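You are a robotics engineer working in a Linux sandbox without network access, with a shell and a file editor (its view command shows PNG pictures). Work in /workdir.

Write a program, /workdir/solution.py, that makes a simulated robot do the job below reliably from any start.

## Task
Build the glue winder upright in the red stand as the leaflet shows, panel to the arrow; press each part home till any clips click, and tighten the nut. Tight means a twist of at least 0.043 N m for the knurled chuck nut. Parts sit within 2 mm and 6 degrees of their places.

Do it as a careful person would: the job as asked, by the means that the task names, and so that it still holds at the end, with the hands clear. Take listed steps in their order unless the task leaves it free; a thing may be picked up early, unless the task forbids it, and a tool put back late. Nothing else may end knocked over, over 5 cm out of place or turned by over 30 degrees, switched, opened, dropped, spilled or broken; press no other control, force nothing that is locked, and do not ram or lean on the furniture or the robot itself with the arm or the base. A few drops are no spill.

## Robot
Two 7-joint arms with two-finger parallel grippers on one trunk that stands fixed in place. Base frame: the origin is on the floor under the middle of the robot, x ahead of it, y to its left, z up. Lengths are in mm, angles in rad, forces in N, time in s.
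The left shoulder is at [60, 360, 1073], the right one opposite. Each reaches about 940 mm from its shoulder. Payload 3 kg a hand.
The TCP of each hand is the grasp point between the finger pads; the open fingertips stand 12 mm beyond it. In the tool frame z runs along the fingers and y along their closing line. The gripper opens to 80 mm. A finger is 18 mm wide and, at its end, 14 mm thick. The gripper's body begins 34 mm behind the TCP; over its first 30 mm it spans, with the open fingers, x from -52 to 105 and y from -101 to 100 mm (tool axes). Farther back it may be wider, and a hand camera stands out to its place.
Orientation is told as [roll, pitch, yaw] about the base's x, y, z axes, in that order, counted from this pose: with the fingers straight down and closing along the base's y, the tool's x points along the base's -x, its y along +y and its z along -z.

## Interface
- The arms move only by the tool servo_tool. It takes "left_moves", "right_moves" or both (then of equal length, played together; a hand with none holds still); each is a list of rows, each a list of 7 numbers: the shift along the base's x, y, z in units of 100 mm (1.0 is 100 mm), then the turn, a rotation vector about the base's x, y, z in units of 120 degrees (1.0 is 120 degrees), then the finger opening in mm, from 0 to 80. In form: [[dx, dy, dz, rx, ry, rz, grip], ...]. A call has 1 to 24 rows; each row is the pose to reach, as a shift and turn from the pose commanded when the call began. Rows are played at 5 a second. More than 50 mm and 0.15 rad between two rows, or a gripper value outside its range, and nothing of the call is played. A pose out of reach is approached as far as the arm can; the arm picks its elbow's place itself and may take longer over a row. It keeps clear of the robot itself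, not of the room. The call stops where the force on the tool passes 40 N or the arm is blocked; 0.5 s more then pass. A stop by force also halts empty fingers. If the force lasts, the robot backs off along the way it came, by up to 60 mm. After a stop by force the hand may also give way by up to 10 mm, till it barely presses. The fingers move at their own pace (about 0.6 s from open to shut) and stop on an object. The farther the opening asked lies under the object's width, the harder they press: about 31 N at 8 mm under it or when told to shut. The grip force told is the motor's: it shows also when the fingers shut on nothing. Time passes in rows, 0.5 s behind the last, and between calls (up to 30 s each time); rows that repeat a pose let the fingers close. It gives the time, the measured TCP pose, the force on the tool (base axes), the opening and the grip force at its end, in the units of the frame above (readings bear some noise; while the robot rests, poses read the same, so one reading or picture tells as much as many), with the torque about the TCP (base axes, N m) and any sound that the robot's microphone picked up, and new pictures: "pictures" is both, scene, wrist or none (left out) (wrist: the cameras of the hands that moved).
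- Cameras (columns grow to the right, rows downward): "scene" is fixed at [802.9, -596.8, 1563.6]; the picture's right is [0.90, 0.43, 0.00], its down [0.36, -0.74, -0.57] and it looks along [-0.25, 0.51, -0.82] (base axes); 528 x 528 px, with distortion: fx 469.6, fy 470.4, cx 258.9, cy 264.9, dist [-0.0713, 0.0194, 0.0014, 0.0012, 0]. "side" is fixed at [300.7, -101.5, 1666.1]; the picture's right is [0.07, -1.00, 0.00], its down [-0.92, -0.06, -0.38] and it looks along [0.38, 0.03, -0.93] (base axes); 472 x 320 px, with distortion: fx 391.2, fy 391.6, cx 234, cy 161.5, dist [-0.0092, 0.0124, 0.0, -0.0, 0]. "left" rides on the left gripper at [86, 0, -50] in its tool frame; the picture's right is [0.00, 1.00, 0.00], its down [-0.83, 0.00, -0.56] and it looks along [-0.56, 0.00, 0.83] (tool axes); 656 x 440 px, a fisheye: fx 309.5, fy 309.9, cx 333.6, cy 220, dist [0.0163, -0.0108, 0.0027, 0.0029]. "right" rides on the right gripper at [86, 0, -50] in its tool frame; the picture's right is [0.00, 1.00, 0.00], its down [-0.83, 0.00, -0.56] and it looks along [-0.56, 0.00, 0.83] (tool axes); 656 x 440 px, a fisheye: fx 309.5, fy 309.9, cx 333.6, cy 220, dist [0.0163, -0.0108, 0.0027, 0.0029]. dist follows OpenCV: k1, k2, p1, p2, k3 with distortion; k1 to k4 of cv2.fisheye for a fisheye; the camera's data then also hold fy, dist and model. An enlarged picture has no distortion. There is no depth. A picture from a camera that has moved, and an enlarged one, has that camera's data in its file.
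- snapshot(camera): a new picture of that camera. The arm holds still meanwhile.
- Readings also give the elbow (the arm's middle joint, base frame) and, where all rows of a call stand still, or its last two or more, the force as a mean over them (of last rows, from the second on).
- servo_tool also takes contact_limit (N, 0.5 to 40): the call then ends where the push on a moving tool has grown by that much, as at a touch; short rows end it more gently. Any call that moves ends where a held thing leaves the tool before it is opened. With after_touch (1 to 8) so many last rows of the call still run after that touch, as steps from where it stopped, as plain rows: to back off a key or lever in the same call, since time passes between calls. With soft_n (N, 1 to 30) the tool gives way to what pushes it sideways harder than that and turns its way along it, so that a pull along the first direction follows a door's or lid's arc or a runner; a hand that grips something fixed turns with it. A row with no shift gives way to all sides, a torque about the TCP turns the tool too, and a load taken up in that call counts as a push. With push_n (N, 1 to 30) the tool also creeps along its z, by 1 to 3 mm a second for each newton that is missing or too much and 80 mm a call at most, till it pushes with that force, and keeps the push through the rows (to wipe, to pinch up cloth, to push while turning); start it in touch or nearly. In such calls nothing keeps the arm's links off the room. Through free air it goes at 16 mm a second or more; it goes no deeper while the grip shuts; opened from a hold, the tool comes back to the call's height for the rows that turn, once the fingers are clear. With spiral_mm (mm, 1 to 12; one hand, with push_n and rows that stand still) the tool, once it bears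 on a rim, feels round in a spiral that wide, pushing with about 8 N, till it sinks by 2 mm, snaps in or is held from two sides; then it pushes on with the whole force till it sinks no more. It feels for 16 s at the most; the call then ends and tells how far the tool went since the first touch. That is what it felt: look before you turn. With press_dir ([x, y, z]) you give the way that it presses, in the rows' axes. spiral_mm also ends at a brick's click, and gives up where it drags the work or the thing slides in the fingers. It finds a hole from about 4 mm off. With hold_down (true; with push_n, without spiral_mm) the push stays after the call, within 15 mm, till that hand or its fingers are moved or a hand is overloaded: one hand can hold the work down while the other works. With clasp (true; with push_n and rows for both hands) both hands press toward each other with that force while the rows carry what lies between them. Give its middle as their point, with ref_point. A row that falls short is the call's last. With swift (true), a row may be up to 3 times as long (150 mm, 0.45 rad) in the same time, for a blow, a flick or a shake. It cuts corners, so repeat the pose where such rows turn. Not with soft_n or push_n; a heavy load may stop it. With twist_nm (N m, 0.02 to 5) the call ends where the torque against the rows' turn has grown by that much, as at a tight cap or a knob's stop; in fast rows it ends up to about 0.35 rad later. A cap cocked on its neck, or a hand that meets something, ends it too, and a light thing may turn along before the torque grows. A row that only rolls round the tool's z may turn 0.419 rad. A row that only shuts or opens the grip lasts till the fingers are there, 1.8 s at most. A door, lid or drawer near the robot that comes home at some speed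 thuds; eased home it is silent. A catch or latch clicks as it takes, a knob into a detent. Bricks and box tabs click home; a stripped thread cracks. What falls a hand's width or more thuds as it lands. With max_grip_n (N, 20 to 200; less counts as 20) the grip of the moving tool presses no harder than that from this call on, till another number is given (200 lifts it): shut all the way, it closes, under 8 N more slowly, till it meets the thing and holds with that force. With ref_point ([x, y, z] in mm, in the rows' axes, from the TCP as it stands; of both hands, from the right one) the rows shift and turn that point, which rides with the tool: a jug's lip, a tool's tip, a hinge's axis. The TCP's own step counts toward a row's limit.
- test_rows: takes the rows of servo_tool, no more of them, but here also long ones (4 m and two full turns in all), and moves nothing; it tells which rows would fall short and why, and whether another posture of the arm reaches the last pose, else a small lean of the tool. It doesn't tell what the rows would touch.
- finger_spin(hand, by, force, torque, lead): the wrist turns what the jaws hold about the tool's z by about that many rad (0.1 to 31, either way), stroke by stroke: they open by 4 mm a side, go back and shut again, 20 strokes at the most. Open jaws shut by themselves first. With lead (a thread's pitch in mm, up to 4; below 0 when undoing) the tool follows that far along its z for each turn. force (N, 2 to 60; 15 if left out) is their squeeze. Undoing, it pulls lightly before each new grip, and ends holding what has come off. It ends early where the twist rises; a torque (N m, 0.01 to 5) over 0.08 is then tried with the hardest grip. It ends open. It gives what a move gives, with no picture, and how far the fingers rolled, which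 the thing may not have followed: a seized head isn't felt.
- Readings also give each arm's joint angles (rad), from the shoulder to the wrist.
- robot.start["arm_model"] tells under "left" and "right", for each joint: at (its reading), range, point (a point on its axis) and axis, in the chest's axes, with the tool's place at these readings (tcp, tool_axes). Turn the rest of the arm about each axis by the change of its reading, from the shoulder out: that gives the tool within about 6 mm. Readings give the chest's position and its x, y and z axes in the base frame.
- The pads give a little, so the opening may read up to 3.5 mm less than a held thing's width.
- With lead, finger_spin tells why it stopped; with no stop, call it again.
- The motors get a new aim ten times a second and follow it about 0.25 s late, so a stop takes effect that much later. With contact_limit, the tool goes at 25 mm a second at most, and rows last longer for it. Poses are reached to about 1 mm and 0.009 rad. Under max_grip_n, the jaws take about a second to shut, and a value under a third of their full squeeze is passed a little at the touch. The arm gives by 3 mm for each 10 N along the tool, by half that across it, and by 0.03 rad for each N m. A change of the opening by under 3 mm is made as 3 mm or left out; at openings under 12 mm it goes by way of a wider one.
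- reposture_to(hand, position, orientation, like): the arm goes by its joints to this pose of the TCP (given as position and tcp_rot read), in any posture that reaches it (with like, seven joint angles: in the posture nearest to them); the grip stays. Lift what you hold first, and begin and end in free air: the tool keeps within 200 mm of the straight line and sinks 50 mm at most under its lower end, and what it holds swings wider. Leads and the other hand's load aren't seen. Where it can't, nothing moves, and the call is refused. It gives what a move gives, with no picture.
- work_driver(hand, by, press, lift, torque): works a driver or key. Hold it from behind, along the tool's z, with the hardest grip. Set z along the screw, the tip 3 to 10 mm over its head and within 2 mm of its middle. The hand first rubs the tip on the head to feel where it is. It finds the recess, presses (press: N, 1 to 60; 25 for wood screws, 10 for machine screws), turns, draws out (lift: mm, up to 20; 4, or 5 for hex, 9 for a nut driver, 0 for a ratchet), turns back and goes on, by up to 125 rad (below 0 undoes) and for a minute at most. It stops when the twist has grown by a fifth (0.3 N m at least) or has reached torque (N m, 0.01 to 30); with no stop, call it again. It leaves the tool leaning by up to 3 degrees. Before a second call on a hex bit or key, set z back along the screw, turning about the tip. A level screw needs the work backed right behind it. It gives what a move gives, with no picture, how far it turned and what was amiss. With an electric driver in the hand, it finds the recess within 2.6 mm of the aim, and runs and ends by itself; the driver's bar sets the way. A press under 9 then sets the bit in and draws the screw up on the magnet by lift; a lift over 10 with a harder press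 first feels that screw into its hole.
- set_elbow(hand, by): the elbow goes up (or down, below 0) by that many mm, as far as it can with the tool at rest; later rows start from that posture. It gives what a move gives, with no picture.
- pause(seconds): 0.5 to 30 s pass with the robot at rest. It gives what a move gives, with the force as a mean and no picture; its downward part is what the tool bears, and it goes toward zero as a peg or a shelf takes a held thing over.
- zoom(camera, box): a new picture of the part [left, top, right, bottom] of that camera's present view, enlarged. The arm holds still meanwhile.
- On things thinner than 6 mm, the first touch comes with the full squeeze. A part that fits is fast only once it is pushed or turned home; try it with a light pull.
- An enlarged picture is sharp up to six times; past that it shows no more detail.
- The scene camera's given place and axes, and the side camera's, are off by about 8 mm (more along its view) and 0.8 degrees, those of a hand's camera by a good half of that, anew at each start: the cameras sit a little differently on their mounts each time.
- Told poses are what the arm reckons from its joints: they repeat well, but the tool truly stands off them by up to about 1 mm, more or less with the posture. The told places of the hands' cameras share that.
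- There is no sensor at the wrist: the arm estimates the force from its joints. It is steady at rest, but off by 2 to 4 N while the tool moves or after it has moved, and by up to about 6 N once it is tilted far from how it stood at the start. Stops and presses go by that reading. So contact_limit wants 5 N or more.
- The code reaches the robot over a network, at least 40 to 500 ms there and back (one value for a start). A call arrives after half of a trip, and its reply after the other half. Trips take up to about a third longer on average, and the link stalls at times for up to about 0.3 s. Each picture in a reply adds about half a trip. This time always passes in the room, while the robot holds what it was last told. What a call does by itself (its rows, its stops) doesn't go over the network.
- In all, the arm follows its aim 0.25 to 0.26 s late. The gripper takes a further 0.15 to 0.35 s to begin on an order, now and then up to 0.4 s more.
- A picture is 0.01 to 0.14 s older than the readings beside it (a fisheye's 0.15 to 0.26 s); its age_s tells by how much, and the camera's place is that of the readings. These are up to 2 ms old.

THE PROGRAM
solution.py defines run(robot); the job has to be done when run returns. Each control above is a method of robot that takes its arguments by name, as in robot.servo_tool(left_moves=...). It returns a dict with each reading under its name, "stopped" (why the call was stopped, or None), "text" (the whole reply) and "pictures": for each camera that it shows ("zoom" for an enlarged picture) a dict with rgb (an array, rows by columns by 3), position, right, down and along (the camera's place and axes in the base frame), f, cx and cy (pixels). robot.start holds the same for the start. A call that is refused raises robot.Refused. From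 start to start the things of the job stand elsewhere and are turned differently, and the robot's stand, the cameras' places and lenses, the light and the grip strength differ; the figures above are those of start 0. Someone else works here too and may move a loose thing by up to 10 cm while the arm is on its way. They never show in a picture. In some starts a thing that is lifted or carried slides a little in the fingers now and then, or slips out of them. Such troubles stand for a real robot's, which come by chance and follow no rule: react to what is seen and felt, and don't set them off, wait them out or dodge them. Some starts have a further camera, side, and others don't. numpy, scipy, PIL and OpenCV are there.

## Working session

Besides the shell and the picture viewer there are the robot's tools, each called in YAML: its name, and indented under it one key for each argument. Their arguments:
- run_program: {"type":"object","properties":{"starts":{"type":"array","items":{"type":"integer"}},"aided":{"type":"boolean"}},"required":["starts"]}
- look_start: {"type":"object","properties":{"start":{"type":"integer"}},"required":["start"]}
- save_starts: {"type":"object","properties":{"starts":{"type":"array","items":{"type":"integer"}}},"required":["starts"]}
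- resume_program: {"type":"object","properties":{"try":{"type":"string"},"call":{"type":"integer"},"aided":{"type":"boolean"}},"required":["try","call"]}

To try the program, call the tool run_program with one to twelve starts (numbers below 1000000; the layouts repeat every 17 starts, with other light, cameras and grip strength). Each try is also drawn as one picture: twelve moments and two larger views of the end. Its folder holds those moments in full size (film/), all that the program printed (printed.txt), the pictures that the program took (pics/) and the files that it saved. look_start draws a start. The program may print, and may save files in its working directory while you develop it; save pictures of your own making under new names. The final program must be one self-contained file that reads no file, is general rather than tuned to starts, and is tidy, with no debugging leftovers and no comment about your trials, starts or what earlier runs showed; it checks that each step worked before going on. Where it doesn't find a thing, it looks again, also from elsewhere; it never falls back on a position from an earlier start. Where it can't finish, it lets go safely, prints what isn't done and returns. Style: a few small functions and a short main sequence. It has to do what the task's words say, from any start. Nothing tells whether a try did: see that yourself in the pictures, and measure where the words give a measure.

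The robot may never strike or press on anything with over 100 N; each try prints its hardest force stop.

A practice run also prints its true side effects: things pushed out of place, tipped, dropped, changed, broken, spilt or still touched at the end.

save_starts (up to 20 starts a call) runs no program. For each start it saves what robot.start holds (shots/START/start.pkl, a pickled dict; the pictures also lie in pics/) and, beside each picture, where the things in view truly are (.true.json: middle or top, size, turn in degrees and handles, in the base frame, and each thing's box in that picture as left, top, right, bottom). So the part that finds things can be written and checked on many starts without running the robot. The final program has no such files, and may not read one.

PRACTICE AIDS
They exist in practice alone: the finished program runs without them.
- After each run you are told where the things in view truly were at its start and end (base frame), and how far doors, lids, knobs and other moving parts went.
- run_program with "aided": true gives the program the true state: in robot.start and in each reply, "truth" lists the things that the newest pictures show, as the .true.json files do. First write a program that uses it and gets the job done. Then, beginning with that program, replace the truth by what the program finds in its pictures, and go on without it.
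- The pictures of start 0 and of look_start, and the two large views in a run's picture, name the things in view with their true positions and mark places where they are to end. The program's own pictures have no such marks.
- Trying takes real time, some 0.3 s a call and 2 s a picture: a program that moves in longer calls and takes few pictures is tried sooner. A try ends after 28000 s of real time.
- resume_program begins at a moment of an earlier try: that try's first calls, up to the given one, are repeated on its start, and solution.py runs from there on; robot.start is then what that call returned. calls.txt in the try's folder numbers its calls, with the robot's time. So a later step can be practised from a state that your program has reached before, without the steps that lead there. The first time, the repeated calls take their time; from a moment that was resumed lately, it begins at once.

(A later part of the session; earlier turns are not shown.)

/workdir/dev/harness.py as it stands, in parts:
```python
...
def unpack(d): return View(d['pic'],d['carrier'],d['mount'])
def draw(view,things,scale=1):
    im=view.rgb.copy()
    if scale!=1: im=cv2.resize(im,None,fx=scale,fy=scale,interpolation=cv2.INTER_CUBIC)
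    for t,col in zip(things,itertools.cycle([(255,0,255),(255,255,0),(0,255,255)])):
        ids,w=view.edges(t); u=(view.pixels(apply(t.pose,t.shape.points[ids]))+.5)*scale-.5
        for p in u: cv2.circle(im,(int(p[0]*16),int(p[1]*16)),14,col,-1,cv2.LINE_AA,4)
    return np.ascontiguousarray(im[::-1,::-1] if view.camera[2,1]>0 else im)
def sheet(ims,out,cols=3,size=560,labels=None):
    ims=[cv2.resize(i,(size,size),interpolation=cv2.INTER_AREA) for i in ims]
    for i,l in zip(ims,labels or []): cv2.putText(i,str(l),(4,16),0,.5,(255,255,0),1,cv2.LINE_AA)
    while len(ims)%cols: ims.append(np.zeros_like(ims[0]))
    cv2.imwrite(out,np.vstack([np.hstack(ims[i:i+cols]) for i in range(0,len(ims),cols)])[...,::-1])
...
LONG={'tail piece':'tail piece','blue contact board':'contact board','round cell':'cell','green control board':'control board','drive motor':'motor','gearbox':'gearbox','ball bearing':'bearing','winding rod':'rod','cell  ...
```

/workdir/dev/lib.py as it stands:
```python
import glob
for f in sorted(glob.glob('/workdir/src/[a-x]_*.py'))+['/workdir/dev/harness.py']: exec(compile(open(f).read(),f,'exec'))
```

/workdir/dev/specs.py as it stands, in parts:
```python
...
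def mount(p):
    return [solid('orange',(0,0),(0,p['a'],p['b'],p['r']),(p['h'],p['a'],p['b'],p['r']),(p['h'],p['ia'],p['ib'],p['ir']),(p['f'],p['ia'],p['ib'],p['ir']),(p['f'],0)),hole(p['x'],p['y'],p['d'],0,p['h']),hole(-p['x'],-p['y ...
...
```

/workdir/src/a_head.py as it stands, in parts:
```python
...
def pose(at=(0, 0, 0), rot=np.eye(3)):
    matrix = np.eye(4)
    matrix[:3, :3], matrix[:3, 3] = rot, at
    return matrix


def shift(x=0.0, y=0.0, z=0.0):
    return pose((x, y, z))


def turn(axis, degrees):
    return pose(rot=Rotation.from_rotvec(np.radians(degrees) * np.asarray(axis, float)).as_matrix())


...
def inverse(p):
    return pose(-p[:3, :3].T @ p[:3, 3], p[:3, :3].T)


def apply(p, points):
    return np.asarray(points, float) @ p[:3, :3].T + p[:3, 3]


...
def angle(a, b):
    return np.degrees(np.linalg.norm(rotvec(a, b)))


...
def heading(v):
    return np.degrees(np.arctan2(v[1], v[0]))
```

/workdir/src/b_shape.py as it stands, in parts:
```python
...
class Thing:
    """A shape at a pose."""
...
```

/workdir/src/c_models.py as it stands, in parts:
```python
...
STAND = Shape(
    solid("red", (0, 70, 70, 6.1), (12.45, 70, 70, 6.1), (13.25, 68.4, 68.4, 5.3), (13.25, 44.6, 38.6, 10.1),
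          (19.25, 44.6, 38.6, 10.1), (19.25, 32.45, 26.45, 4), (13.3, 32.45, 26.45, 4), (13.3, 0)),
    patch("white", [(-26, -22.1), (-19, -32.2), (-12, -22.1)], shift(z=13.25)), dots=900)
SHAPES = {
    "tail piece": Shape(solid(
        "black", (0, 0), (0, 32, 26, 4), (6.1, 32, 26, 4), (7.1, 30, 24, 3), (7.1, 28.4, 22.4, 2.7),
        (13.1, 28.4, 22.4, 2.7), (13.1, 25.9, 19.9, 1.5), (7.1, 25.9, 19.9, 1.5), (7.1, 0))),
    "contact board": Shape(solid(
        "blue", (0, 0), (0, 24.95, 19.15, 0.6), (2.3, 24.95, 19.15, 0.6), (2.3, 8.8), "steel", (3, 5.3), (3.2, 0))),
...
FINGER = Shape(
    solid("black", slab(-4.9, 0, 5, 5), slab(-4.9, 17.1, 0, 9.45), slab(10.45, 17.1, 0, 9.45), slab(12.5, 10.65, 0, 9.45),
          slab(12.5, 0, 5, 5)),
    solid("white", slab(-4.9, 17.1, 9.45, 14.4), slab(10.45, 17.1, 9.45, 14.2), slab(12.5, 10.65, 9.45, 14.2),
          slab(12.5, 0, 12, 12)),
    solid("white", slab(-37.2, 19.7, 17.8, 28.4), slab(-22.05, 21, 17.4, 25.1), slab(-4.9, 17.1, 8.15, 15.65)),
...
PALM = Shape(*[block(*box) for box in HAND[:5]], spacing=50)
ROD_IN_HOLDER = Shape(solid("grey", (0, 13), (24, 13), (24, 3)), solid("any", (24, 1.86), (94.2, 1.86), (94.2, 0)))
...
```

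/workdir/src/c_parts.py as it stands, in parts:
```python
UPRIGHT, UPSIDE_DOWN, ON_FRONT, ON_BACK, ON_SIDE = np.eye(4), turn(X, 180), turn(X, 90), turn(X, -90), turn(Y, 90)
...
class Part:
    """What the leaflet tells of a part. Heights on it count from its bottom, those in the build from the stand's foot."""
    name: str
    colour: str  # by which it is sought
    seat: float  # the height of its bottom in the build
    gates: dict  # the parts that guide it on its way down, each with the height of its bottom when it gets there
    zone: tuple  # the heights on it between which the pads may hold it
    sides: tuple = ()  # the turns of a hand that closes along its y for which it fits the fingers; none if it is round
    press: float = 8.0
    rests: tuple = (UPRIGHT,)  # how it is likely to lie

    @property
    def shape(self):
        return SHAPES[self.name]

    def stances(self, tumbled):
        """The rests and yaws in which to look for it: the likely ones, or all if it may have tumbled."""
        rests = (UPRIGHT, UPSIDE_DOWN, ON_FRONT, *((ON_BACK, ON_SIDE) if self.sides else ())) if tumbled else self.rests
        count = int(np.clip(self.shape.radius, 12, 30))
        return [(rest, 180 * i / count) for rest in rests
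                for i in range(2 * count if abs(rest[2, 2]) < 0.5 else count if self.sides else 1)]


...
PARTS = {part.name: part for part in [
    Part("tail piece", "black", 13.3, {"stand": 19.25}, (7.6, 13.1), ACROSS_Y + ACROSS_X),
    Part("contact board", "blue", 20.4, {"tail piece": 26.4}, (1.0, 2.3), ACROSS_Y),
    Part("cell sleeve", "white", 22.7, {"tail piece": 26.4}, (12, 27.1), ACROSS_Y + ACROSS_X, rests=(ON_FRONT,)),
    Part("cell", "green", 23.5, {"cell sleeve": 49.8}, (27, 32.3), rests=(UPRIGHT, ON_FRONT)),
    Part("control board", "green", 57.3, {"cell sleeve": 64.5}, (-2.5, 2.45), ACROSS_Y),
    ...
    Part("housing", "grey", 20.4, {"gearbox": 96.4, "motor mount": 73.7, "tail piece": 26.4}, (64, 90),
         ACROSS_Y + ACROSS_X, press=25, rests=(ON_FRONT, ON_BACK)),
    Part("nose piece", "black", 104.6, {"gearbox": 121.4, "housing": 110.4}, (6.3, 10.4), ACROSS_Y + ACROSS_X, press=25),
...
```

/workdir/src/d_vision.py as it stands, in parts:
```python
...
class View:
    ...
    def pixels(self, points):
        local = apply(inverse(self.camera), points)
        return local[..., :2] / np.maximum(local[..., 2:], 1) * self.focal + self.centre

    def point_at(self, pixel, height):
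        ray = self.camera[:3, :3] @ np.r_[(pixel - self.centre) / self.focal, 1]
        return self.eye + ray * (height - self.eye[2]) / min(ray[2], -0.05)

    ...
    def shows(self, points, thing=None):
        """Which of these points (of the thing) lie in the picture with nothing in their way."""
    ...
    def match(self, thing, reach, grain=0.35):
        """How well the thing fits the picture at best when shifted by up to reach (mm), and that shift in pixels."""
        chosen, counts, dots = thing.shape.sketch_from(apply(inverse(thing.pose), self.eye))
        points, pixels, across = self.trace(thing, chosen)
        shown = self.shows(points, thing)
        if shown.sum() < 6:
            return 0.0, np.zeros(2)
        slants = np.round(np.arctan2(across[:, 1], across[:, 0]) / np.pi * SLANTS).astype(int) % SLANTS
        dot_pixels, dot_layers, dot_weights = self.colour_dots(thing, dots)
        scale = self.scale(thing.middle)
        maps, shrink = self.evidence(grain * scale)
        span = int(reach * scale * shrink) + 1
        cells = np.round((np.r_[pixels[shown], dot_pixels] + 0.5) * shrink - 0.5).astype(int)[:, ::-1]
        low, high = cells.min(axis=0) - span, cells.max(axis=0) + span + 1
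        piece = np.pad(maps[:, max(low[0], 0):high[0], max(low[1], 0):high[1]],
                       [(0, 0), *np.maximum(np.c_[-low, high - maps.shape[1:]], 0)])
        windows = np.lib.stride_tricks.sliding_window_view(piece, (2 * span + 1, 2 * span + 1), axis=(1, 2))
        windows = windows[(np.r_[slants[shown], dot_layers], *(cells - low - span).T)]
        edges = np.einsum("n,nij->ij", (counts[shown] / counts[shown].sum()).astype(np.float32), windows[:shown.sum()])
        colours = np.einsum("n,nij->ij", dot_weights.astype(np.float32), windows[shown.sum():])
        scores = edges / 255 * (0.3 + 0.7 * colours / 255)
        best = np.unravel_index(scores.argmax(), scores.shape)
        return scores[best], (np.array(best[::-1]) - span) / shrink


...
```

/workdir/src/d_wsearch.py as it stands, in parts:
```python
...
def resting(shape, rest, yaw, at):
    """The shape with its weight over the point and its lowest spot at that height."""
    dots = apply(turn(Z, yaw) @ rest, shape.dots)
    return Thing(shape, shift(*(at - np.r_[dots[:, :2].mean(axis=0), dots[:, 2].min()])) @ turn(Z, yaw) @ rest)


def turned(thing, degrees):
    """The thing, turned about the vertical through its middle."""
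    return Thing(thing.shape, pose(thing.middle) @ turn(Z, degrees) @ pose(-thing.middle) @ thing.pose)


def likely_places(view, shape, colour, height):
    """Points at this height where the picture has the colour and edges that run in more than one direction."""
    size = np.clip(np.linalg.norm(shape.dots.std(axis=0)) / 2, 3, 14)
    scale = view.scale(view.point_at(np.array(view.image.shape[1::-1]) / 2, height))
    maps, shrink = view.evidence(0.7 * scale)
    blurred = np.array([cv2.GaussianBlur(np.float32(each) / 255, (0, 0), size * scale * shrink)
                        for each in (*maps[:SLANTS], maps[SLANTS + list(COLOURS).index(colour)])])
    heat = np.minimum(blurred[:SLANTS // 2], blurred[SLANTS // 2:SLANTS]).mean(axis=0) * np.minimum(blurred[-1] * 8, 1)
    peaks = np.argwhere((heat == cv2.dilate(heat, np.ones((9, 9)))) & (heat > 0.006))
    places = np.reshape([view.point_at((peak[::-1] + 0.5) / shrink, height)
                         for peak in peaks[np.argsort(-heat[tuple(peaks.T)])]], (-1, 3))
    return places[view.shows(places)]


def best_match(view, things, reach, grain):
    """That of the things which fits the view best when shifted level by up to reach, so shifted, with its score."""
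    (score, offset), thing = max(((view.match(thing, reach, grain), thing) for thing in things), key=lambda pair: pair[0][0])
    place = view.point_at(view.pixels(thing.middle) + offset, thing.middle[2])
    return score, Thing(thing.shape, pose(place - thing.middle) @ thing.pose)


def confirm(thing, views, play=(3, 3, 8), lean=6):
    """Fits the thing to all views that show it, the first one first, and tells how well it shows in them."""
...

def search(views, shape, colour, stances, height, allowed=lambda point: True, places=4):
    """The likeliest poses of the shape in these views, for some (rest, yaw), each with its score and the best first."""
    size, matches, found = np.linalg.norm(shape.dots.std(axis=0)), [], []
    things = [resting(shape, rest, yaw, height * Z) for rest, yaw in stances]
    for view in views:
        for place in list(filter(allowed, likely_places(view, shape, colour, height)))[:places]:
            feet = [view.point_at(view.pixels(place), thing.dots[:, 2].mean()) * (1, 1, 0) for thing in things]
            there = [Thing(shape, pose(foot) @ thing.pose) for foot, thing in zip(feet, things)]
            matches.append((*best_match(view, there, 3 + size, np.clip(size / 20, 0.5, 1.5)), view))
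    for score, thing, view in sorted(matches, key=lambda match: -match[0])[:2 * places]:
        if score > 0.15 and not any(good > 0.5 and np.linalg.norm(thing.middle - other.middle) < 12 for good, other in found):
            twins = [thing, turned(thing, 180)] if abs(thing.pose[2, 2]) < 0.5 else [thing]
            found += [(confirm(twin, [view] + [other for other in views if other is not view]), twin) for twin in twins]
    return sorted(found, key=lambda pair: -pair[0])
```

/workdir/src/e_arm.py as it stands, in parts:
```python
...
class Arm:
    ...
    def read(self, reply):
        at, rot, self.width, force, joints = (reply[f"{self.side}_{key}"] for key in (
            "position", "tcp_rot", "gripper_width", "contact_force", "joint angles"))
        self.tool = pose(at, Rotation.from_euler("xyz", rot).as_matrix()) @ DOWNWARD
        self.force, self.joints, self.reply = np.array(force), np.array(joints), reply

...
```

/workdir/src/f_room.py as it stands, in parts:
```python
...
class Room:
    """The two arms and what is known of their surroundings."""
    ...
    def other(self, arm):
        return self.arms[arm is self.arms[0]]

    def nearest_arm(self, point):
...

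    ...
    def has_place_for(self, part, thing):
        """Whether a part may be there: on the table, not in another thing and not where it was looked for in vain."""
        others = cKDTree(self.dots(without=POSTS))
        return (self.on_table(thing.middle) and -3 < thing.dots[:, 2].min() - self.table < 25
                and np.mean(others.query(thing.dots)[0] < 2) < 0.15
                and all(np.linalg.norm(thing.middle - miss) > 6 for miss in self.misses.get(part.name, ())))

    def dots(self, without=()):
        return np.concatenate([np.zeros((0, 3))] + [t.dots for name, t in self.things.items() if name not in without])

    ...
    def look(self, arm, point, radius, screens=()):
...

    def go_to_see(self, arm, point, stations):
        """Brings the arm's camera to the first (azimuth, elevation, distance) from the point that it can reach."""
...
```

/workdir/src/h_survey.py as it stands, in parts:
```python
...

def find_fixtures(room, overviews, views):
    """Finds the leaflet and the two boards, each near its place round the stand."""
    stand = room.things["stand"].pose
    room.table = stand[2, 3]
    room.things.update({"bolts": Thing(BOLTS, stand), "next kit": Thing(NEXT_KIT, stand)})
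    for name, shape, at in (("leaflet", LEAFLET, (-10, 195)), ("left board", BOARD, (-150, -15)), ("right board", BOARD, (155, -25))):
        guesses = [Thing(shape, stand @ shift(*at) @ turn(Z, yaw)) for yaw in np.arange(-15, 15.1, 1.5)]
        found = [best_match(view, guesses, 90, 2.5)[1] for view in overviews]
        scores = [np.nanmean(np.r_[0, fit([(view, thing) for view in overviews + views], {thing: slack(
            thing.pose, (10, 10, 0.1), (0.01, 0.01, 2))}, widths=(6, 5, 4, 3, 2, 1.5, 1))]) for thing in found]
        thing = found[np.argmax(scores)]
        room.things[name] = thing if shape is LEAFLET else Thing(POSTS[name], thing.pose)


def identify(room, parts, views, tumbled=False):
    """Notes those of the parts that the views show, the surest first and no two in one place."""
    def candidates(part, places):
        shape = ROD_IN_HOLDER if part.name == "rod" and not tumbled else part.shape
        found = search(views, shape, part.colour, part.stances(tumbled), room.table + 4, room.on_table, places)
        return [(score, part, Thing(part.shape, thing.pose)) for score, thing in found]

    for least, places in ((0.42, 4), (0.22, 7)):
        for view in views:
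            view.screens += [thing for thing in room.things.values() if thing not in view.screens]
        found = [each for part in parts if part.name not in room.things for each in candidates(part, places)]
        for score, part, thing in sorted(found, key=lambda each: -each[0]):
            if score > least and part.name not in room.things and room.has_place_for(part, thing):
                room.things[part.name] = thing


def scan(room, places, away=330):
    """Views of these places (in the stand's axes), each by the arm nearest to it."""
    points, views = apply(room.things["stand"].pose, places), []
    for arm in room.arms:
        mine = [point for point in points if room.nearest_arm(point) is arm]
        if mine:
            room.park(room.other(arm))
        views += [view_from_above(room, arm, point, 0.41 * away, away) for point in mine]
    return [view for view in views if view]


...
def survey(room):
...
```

View /workdir/pics/crop.png

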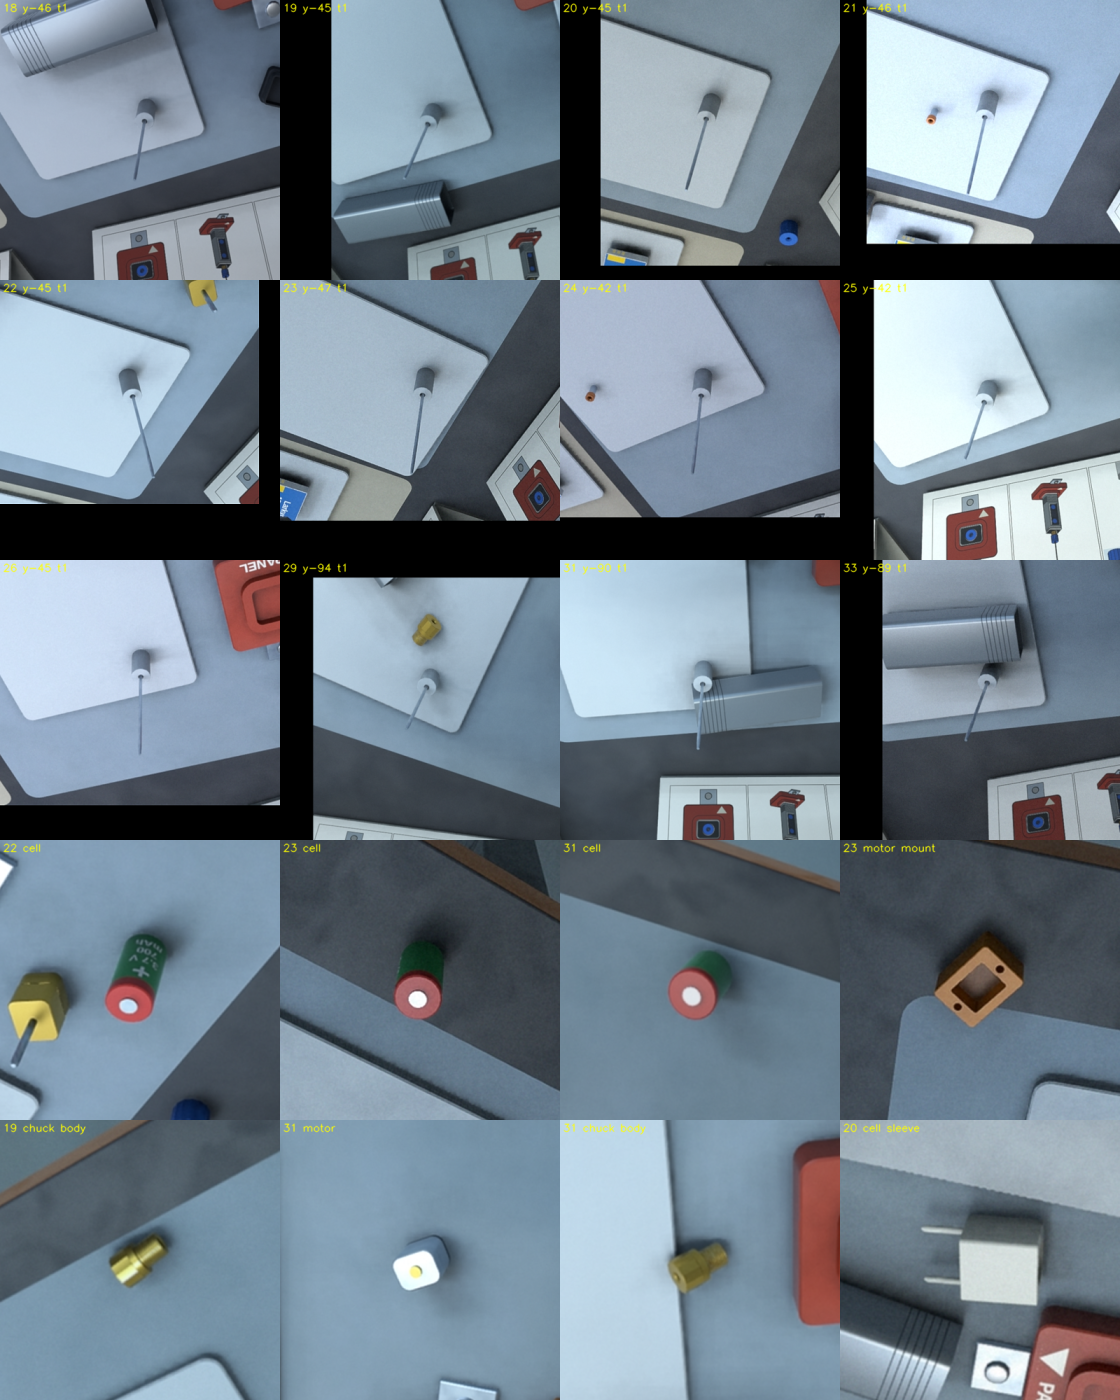

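```bash
cd /workdir && python3 - <<'EOF'
p='src/d_wsearch.py'; s=open(p).read()
s=s.replace('''def likely_places(view, shape, colour, height):
    """Points at this height where the picture has the colour and edges that run in more than one direction."""
    size = np.clip(np.linalg.norm(shape.dots.std(axis=0)) / 2, 3, 14)
''','''def likely_places(view, size, colour, height):
    """Points at this height where the picture has the colour and edges that run in more than one direction."""
''')
s=s.replace('''    size, matches, found = np.linalg.norm(shape.dots.std(axis=0)), [], []
    things = [resting(shape, rest, yaw, height * Z) for rest, yaw in stances]
''','''    things, matches, found = [resting(shape, rest, yaw, height * Z) for rest, yaw in stances], [], []
    size = np.linalg.norm(things[-1].dots[:, :2].std(axis=0))
''')
s=s.replace("likely_places(view, shape, colour, height)))","likely_places(view, np.clip(size / 2, 3, 9), colour, height)))")
s=s.replace("3 + size, np.clip(size / 20, 0.5, 1.5))","4 + 1.4 * size, np.clip(size / 20, 0.6, 1.5))")
open(p,'w').write(s)
EOF
cat > dev/det3.py <<'EOF'
import os; os.environ['OPENBLAS_NUM_THREADS']='1'
exec(open('/workdir/dev/lib.py').read()); cv2.setNumThreads(1)
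res=pickle.load(open('dev/cal1.pkl','rb'))
for k in sys.argv[2:]:
  f=f'runs/010_start{k}/survey.pkl'; o=pickle.load(open(f,'rb')); S=res[f,'right'][1]
  def mk(s,d):
        v=unpack(d); v.mount.pose=res[f,s][0]; v.screens=[Thing(FINGER,v.carrier@turn(Z,a)@shift(y=40)) for a in(0,180)]+[Thing(PALM,v.carrier),Thing(STAND,S)]; return v
  views=[mk(s,d) for s,c,d in o['tiles']]
  for name in sys.argv[1].split(','):
    t={LONG.get(n,n):t for n,t in o['truth'].items()}[name]; part=PARTS[name]; shape=ROD_IN_HOLDER if name=='rod' else part.shape
    th=Thing(shape,pose(t['centre'])@turn(Z,t['yaw'])@turn(X,t['tilt'] if name!='rod' else 0)@pose(-shape.middle))
    things=[resting(shape,r,y,744*Z) for r,y in part.stances(False)]; size=np.linalg.norm(things[-1].dots[:,:2].std(axis=0)); line=''
    for v in views:
        sh=v.shows(th.dots).mean()
        if sh<.6: continue
        P=likely_places(v,np.clip(size/2,3,9),part.colour,744); c=v.point_at(v.pixels(th.dots.mean(axis=0)),744); d=np.linalg.norm(P-c,axis=1); ok=np.flatnonzero(d<4+1.4*size)
        g=np.clip(size/20,.6,1.5); line+=' [sh%.1f rank%s m%.2f'%(sh,ok[:2].tolist(),v.match(th,4,g)[0])
        if len(ok):
            feet=[v.point_at(v.pixels(P[ok[0]]),x.dots[:,2].mean())*(1,1,0) for x in things]
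            sc,x=best_match(v,[Thing(shape,pose(f_)@x.pose) for f_,x in zip(feet,things)],4+1.4*size,g); line+=' best%.2f d%.0f a%.0f'%(sc,np.linalg.norm(x.middle-th.middle),angle(x.pose,th.pose))
        line+=']'
    print(k,name[:7],line,'true %.2f'%confirm(th,views))
EOF
python3 dev/det3.py housing,rod 18 19 20 21 23 24 25 26 31 33
```

```text
18 housing  [sh0.8 rank[] m0.53] [sh0.8 rank[1] m0.36 best0.37 d83 a88] [sh1.0 rank[0, 2] m0.34 best0.41 d20 a178] [sh1.0 rank[0, 5] m0.32 best0.51 d5 a2] true 0.49
18 rod  [sh0.8 rank[11] m0.44 best0.43 d1 a46] [sh0.8 rank[20] m0.48 best0.48 d3 a46] [sh1.0 rank[11] m0.45 best0.44 d3 a46] [sh1.0 rank[15, 24] m0.39 best0.39 d2 a46] [sh0.8 rank[10, 35] m0.28 best0.29 d2 a46] true 0.57
19 housing  [sh0.7 rank[0] m0.36 best0.25 d26 a21] [sh1.0 rank[0, 3] m0.29 best0.29 d5 a177] [sh1.0 rank[0, 3] m0.32 best0.32 d7 a3] [sh0.9 rank[] m0.36] true 0.41
19 rod  [sh0.6 rank[] m0.63] [sh1.0 rank[11] m0.39 best0.38 d2 a45] [sh1.0 rank[10, 12] m0.45 best0.46 d2 a45] [sh1.0 rank[17, 54] m0.33 best0.32 d1 a45] true 0.57
20 housing  [sh0.8 rank[0] m0.25 best0.29 d40 a92] [sh1.0 rank[4, 10] m0.35 best0.44 d22 a92] [sh1.0 rank[6, 7] m0.34 best0.29 d4 a2] true 0.41
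20 rod  [sh0.8 rank[7] m0.50 best0.50 d1 a45] [sh1.0 rank[8, 24] m0.48 best0.49 d2 a45] [sh1.0 rank[6] m0.45 best0.44 d1 a45] [sh1.0 rank[9, 48] m0.31 best0.31 d2 a45] true 0.57
21 housing  [sh1.0 rank[1, 8] m0.31 best0.29 d84 a99] [sh1.0 rank[1, 11] m0.34 best0.26 d37 a93] true 0.46
21 rod  [sh1.0 rank[3, 10] m0.45 best0.45 d2 a46] [sh0.9 rank[2] m0.41 best0.41 d1 a46] [sh1.0 rank[11] m0.35 best0.36 d1 a46] [sh0.8 rank[11, 20] m0.28 best0.29 d2 a46] true 0.53
23 housing  [sh1.0 rank[0] m0.35 best0.29 d16 a180] [sh1.0 rank[0, 2] m0.24 best0.25 d51 a108] true 0.45
23 rod  [sh0.6 rank[5] m0.62 best0.53 d3 a47] [sh1.0 rank[6] m0.52 best0.52 d2 a47] [sh1.0 rank[8, 17] m0.48 best0.47 d3 a47] [sh0.9 rank[3] m0.46 best0.43 d1 a47] true 0.67
24 housing  [sh1.0 rank[0, 1] m0.28 best0.30 d7 a178] [sh1.0 rank[0, 8] m0.35 best0.56 d9 a178] [sh1.0 rank[2, 10] m0.35 best0.34 d5 a178] [sh1.0 rank[0, 2] m0.31 best0.30 d7 a178] true 0.49
24 rod  [sh0.7 rank[4] m0.56 best0.55 d3 a42] [sh0.7 rank[3] m0.51 best0.45 d2 a42] [sh1.0 rank[4, 16] m0.44 best0.44 d2 a42] [sh1.0 rank[9, 15] m0.45 best0.43 d1 a42] [sh0.9 rank[4, 11] m0.36 best0.34 d4 a42] true 0.60
25 housing  [sh0.9 rank[1] m0.31 best0.38 d78 a69] [sh1.0 rank[0, 4] m0.34 best0.29 d5 a177] [sh1.0 rank[1, 3] m0.28 best0.30 d65 a171] true 0.39
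25 rod  [sh1.0 rank[3] m0.46 best0.47 d1 a42] [sh1.0 rank[15, 17] m0.49 best0.49 d2 a42] [sh1.0 rank[26, 55] m0.32 best0.33 d2 a42] true 0.54
26 housing  [sh1.0 rank[1, 6] m0.40 best0.36 d6 a179] [sh1.0 rank[0, 5] m0.35 best0.38 d12 a8] [sh1.0 rank[1, 11] m0.29 best0.29 d9 a4] true 0.52
26 rod  [sh1.0 rank[7] m0.44 best0.40 d6 a45] [sh0.7 rank[6] m0.45 best0.46 d2 a45] [sh1.0 rank[4, 7] m0.42 best0.43 d1 a45] true 0.61
31 housing  [sh1.0 rank[0, 5] m0.33 best0.33 d18 a102] [sh1.0 rank[2, 7] m0.24 best0.30 d39 a78] true 0.41
31 rod  [sh0.9 rank[2, 3] m0.41 best0.41 d2 a90] [sh1.0 rank[4, 38] m0.38 best0.37 d2 a90] true 0.53
33 housing  [sh1.0 rank[0, 1] m0.30 best0.37 d18 a3] [sh1.0 rank[0, 1] m0.27 best0.35 d21 a3] [sh1.0 rank[0, 7] m0.27 best0.33 d7 a3] [sh0.8 rank[] m0.41] true 0.52
33 rod  [sh0.9 rank[8] m0.40 best0.39 d2 a89] [sh1.0 rank[12, 14] m0.42 best0.42 d1 a89] [sh1.0 rank[10, 24] m0.31 best0.28 d1 a89] [sh0.6 rank[5, 11] m0.25 best0.28 d1 a89] true 0.51
```

```bash
cd /workdir && python3 - <<'EOF'
p='src/d_wsearch.py'; s=open(p).read()
a=s.index('def search(')
s=s[:a]+'''def search(views, shape, colour, stances, height, allowed=lambda point: True, effort=1, mark=None):
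    """The likeliest poses of the shape in these views, for some (rest, yaw), each with its score and the best first.

    The mark is the stretch of its height that catches the eye, if not all of it."""
    things, matches, found = [resting(shape, rest, yaw, height * Z) for rest, yaw in stances], [], []
    striking = shape.dots if mark is None else shape.dots[shape.dots[:, 2] < mark]
    spots = [apply(thing.pose, striking.mean(axis=0)) for thing in things]
    size = np.linalg.norm(apply(things[-1].pose, striking)[:, :2].std(axis=0))
    for view in views:
        places = filter(allowed, likely_places(view, np.clip(size / 2, 3, 9), colour, height))
        for place in itertools.islice(places, effort * max(3, 20 // len(stances))):
            there = [Thing(shape, pose(view.point_at(view.pixels(place), spot[2]) - spot) @ thing.pose)
                     for spot, thing in zip(spots, things)]
            matches.append((*best_match(view, there, 4 + size, max(size / 20, 0.6)), view))
    for score, thing, view in sorted(matches, key=lambda match: -match[0])[:6 * effort]:
        if score > 0.15 and not any(good > 0.45 and np.linalg.norm(thing.middle - other.middle) < 12 for good, other in found):
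            found.append((confirm(thing, [view] + [other for other in views if other is not view]), thing))
    return sorted(found, key=lambda pair: -pair[0])
'''
s=s.replace("The mark is the stretch of its height that catches the eye, if not all of it.","The mark is the height up to which it catches the eye, if not all of it does.")
open(p,'w').write(s)
p='src/d_vision.py'; s=open(p).read()
s=s.replace("scores = edges / 255 * (0.3 + 0.7 * colours / 255)","scores = edges / 255 * (0.3 + 0.7 * colours / 255) * np.sqrt(counts[shown].sum() / counts.sum())")
open(p,'w').write(s)
p='src/c_parts.py'; s=open(p).read()
s=s.replace('''    rests: tuple = (UPRIGHT,)  # how it is likely to lie
''','''    rests: tuple = (UPRIGHT,)  # how it is likely to lie
    mark: float = None  # the height up to which it catches the eye, if not all of it does
''').replace("rests=(ON_FRONT, ON_BACK))","rests=(ON_FRONT, ON_BACK), mark=24)")
open(p,'w').write(s)
p='src/h_survey.py'; s=open(p).read()
a=s.index('def identify('); b=s.index('def scan(')
s=s[:a]+'''def second_look(room, shape, thing):
    """Whether a close view from another side bears out that the thing is there, and has this shape."""
    arm, seen = room.nearest_arm(thing.middle), Thing(shape, thing.pose)
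    facing = heading(thing.middle - arm.chain.points[0])
    if not room.go_to_see(arm, thing.middle, [(facing + aside, elevation, away) for away, elevation in (
            (230, 55), (330, 50), (450, 45)) for aside in (40, -40, 20, -20, 0)]):
        return False
    view = room.look(arm, thing.middle, shape.radius + 25, room.screens())
    _, seen = best_match(view, [turned(seen, yaw) for yaw in (0, -5, 5)], 12, 0.5)
    score = confirm(seen, [view], play=(3, 3, 1))
    thing.pose = seen.pose
    return score > 0.33


def identify(room, parts, views, tumbled=False):
    """Notes those of the parts that the views show, the surest first and no two in one place."""
    def sought(part):
        return ROD_IN_HOLDER if part.name == "rod" and not tumbled else part.shape

    for effort in (1, 3):
        for view in views:
            view.screens += [thing for thing in room.screens() if thing not in view.screens]
        found = [(score, part, Thing(part.shape, thing.pose)) for part in parts if part.name not in room.things
                 for score, thing in search(views, sought(part), part.colour, part.stances(tumbled), room.table + 4,
                                            room.on_table, effort, part.mark)]
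        for score, part, thing in sorted(found, key=lambda each: -each[0]):
            if score > 0.3 / effort ** 0.5 and part.name not in room.things and room.has_place_for(part, thing):
                if score > 0.45 or second_look(room, sought(part), thing):
                    room.things[part.name] = thing


'''+s[b:]
open(p,'w').write(s)
p='src/f_room.py'; s=open(p).read()
s=s.replace("-3 < thing.dots[:, 2].min() - self.table < 25","-12 < thing.dots[:, 2].min() - self.table < 25")
s=s.replace('''    def dots(self, without=()):''','''    def screens(self):
        return [thing for name, thing in self.things.items() if name in (*PARTS, "stand", "leaflet")]

    def dots(self, without=()):''')
open(p,'w').write(s)
p='dev/det2.py'; s=open(p).read()
s=s.replace("    find_fixtures","    def second_look(room,shape,thing):\n        n=[n for n in SHAPES if SHAPES[n] is thing.shape][0]; ok=np.linalg.norm(thing.middle-T[n]['centre'])<10; print('[look',n,ok,']',end=''); return ok\n    find_fixtures")
open(p,'w').write(s)
EOF
(python3 dev/det2.py 18 19 20 21 22 23 > /tmp/a.txt 2>&1 &  python3 dev/det2.py 24 25 26 29 31 33 > /tmp/b.txt 2>&1; wait); cat /tmp/a.txt /tmp/b.txt | grep -v leaflet
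```

```text
[look bearing True ][look motor True ]    tail piec 0.49/0.24 contact b 0.60/0.00 cell slee 0.46/0.35 (a0) cell 0.58/0.00 control b 0.54/0.00 motor mou 0.67/0.26 motor 0.39/0.18 gearbox 0.54/0.00 bearing 0.44/0.00 housing 0.48/0.00 (a1) nose piec 0.61/0.23 !!OFF 4 chuck bod 0.48/0.28 collet 0.45/0.28 rod 0.55/0.26 nut 0.62/0.00 1+36s 473 MB
[look bearing True ][look cell sleeve False ][look collet True ][look cell sleeve True ][look chuck body True ][look motor True ]    tail piec 0.46/0.27 contact b 0.55/0.00 cell slee 0.39/0.41 (a1) cell 0.65/0.10 control b 0.54/0.00 motor mou 0.63/0.00 motor 0.34/0.20 gearbox 0.50/0.00 bearing 0.44/0.00 housing 0.47/0.12 (a0) nose piec 0.59/0.19 chuck bod 0.34/0.33 !!OFF 5 collet 0.40/0.22 rod 0.57/0.12 nut 0.65/0.00 1+37s 479 MB
[look motor True ][look bearing True ][look cell sleeve False ][look collet True ][look housing True ]    tail piec 0.52/0.24 contact b 0.56/0.00 cell slee 0.58/0.41 !!OFF 341 (a103) cell 0.51/0.11 control b 0.47/0.00 motor mou 0.69/0.25 motor 0.41/0.28 gearbox 0.45/0.00 bearing 0.41/0.00 housing 0.34/0.22 (a0) nose piec 0.61/0.27 chuck bod 0.55/0.36 collet 0.36/0.19 rod 0.57/0.00 nut 0.69/0.00 1+46s 483 MB
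[look housing True ][look motor True ]    tail piec 0.54/0.24 contact b 0.63/0.00 cell slee 0.51/0.21 (a0) cell 0.54/0.14 control b 0.50/0.00 motor mou 0.69/0.11 motor 0.41/0.16 gearbox 0.57/0.00 bearing 0.49/0.00 housing 0.35/0.27 (a2) nose piec 0.62/0.29 chuck bod 0.50/0.22 collet 0.50/0.00 rod 0.53/0.14 nut 0.65/0.00 1+31s 483 MB
[look tail piece True ][look collet True ][look motor True ][look cell sleeve True ]    tail piec 0.42/0.12 contact b 0.46/0.00 cell slee 0.30/0.27 (a0) cell 0.59/0.17 control b 0.58/0.00 motor mou 0.66/0.00 motor 0.40/0.24 gearbox 0.54/0.00 bearing 0.46/0.00 housing 0.51/0.00 (a0) nose piec 0.69/0.18 chuck bod 0.47/0.13 collet 0.37/0.16 rod 0.67/0.14 nut 0.70/0.00 1+49s 491 MB
[look bearing True ][look housing True ][look motor True ]    tail piec 0.55/0.24 contact b 0.52/0.24 cell slee 0.47/0.20 (a0) cell 0.62/0.15 control b 0.52/0.00 motor mou 0.72/0.00 motor 0.43/0.13 gearbox 0.62/0.11 bearing 0.44/0.00 housing 0.44/0.24 (a0) nose piec 0.62/0.22 chuck bod 0.46/0.19 collet 0.52/0.17 rod 0.67/0.13 nut 0.69/0.00 1+26s 491 MB
    tail piec 0.54/0.27 contact b 0.55/0.00 cell slee 0.50/0.20 (a1) cell 0.58/0.00 control b 0.53/0.00 motor mou 0.73/0.00 motor 0.46/0.13 gearbox 0.58/0.00 bearing 0.56/0.10 housing 0.49/0.00 (a0) nose piec 0.59/0.23 !!OFF 4 chuck bod 0.53/0.21 collet 0.55/0.00 rod 0.60/0.00 nut 0.66/0.00 1+33s 444 MB
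[look bearing True ][look motor True ]    tail piec 0.48/0.26 contact b 0.58/0.00 cell slee 0.51/0.32 (a1) cell 0.57/0.00 control b 0.56/0.00 motor mou 0.69/0.00 motor 0.39/0.19 gearbox 0.55/0.00 bearing 0.44/0.00 housing 0.48/0.12 (a0) nose piec 0.59/0.00 chuck bod 0.46/0.23 collet 0.46/0.29 rod 0.54/0.18 nut 0.60/0.00 1+56s 475 MB
[look cell sleeve False ][look housing True ][look cell sleeve True ][look tail piece True ][look motor True ]    tail piec 0.44/0.32 contact b 0.57/0.00 cell slee 0.34/0.42 (a0) cell 0.51/0.00 control b 0.48/0.03 motor mou 0.72/0.00 motor 0.35/0.20 gearbox 0.59/0.00 bearing 0.54/0.12 housing 0.39/0.12 (a4) nose piec 0.62/0.15 chuck bod 0.51/0.18 collet 0.46/0.20 rod 0.64/0.17 nut 0.65/0.00 1+42s 477 MB
[look collet True ][look bearing True ][look motor True ]    tail piec 0.57/0.21 contact b 0.50/0.00 cell slee 0.63/0.34 (a0) cell 0.62/0.17 control b 0.62/0.00 motor mou 0.66/0.00 motor 0.42/0.19 gearbox 0.57/0.00 bearing 0.40/0.00 housing 0.46/0.25 (a0) nose piec 0.55/0.35 !!OFF 5 chuck bod 0.46/0.00 collet 0.41/0.21 rod 0.52/0.25 nut 0.66/0.00 1+45s 477 MB
[look bearing True ][look housing True ][look motor True ][look chuck body True ]    tail piec 0.50/0.24 contact b 0.54/0.00 cell slee 0.58/0.29 (a0) cell 0.52/0.16 control b 0.66/0.00 motor mou 0.68/0.00 motor 0.34/0.19 gearbox 0.55/0.12 bearing 0.42/0.07 housing 0.31/0.19 (a6) nose piec 0.58/0.21 chuck bod 0.28/0.21 collet 0.46/0.23 rod 0.52/0.00 nut 0.67/0.00 1+54s 477 MB
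[look chuck body True ][look motor True ]    tail piec 0.54/0.25 contact b 0.62/0.00 cell slee 0.51/0.15 (a0) cell 0.56/0.17 control b 0.66/0.00 motor mou 0.65/0.00 motor 0.41/0.22 gearbox 0.58/0.13 bearing 0.48/0.00 housing 0.50/0.00 (a0) nose piec 0.61/0.24 chuck bod 0.37/0.31 collet 0.48/0.12 rod 0.48/0.15 nut 0.63/0.22 1+36s 478 MB
```

```bash
cd /workdir && cat > dev/det4.py <<'EOF'
exec(open('/workdir/dev/det2.py').read().split('for k in sys.argv')[0])
ims=[];labs=[]
for k in sys.argv[2:]:
    f=f'runs/010_start{k}/survey.pkl'; o=pickle.load(open(f,'rb')); S=res[f,'right'][1]
    def mk(s,d):
        v=unpack(d); v.mount.pose=res[f,s][0]; v.screens=[Thing(FINGER,v.carrier@turn(Z,a)@shift(y=40)) for a in(0,180)]+[Thing(PALM,v.carrier)]; return v
    views=[mk(s,d) for s,c,d in o['tiles']]; wide=[mk(s,d) for s,d in o['wide'][1::2]]
    room=Room(types.SimpleNamespace(start=o['start'])); room.things['stand']=Thing(STAND,S); find_fixtures(room,wide,views)
    for v in views: v.screens+=room.screens()
    part=PARTS[sys.argv[1]]
    for s,t in search(views,part.shape,part.colour,part.stances(False),744,room.on_table)[:2]:
        vs=[v for v in views if v.shows(t.dots).mean()>.6] or views; v=vs[0]; im=draw(v,[t]); u=655-v.pixels(t.middle)
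        ims.append(cv2.warpAffine(im,np.array([[2,0,200-2*u[0]],[0,2,200-2*u[1]]]),(400,400))); labs.append('%s %.2f n%d %s'%(k,s,len(vs),apply(inverse(S),t.middle).round()))
sheet(ims,'pics/crop.png',4,400,labs)
EOF
python3 dev/det4.py "cell sleeve" 20 19 26 22
```

```text
(no output)
```

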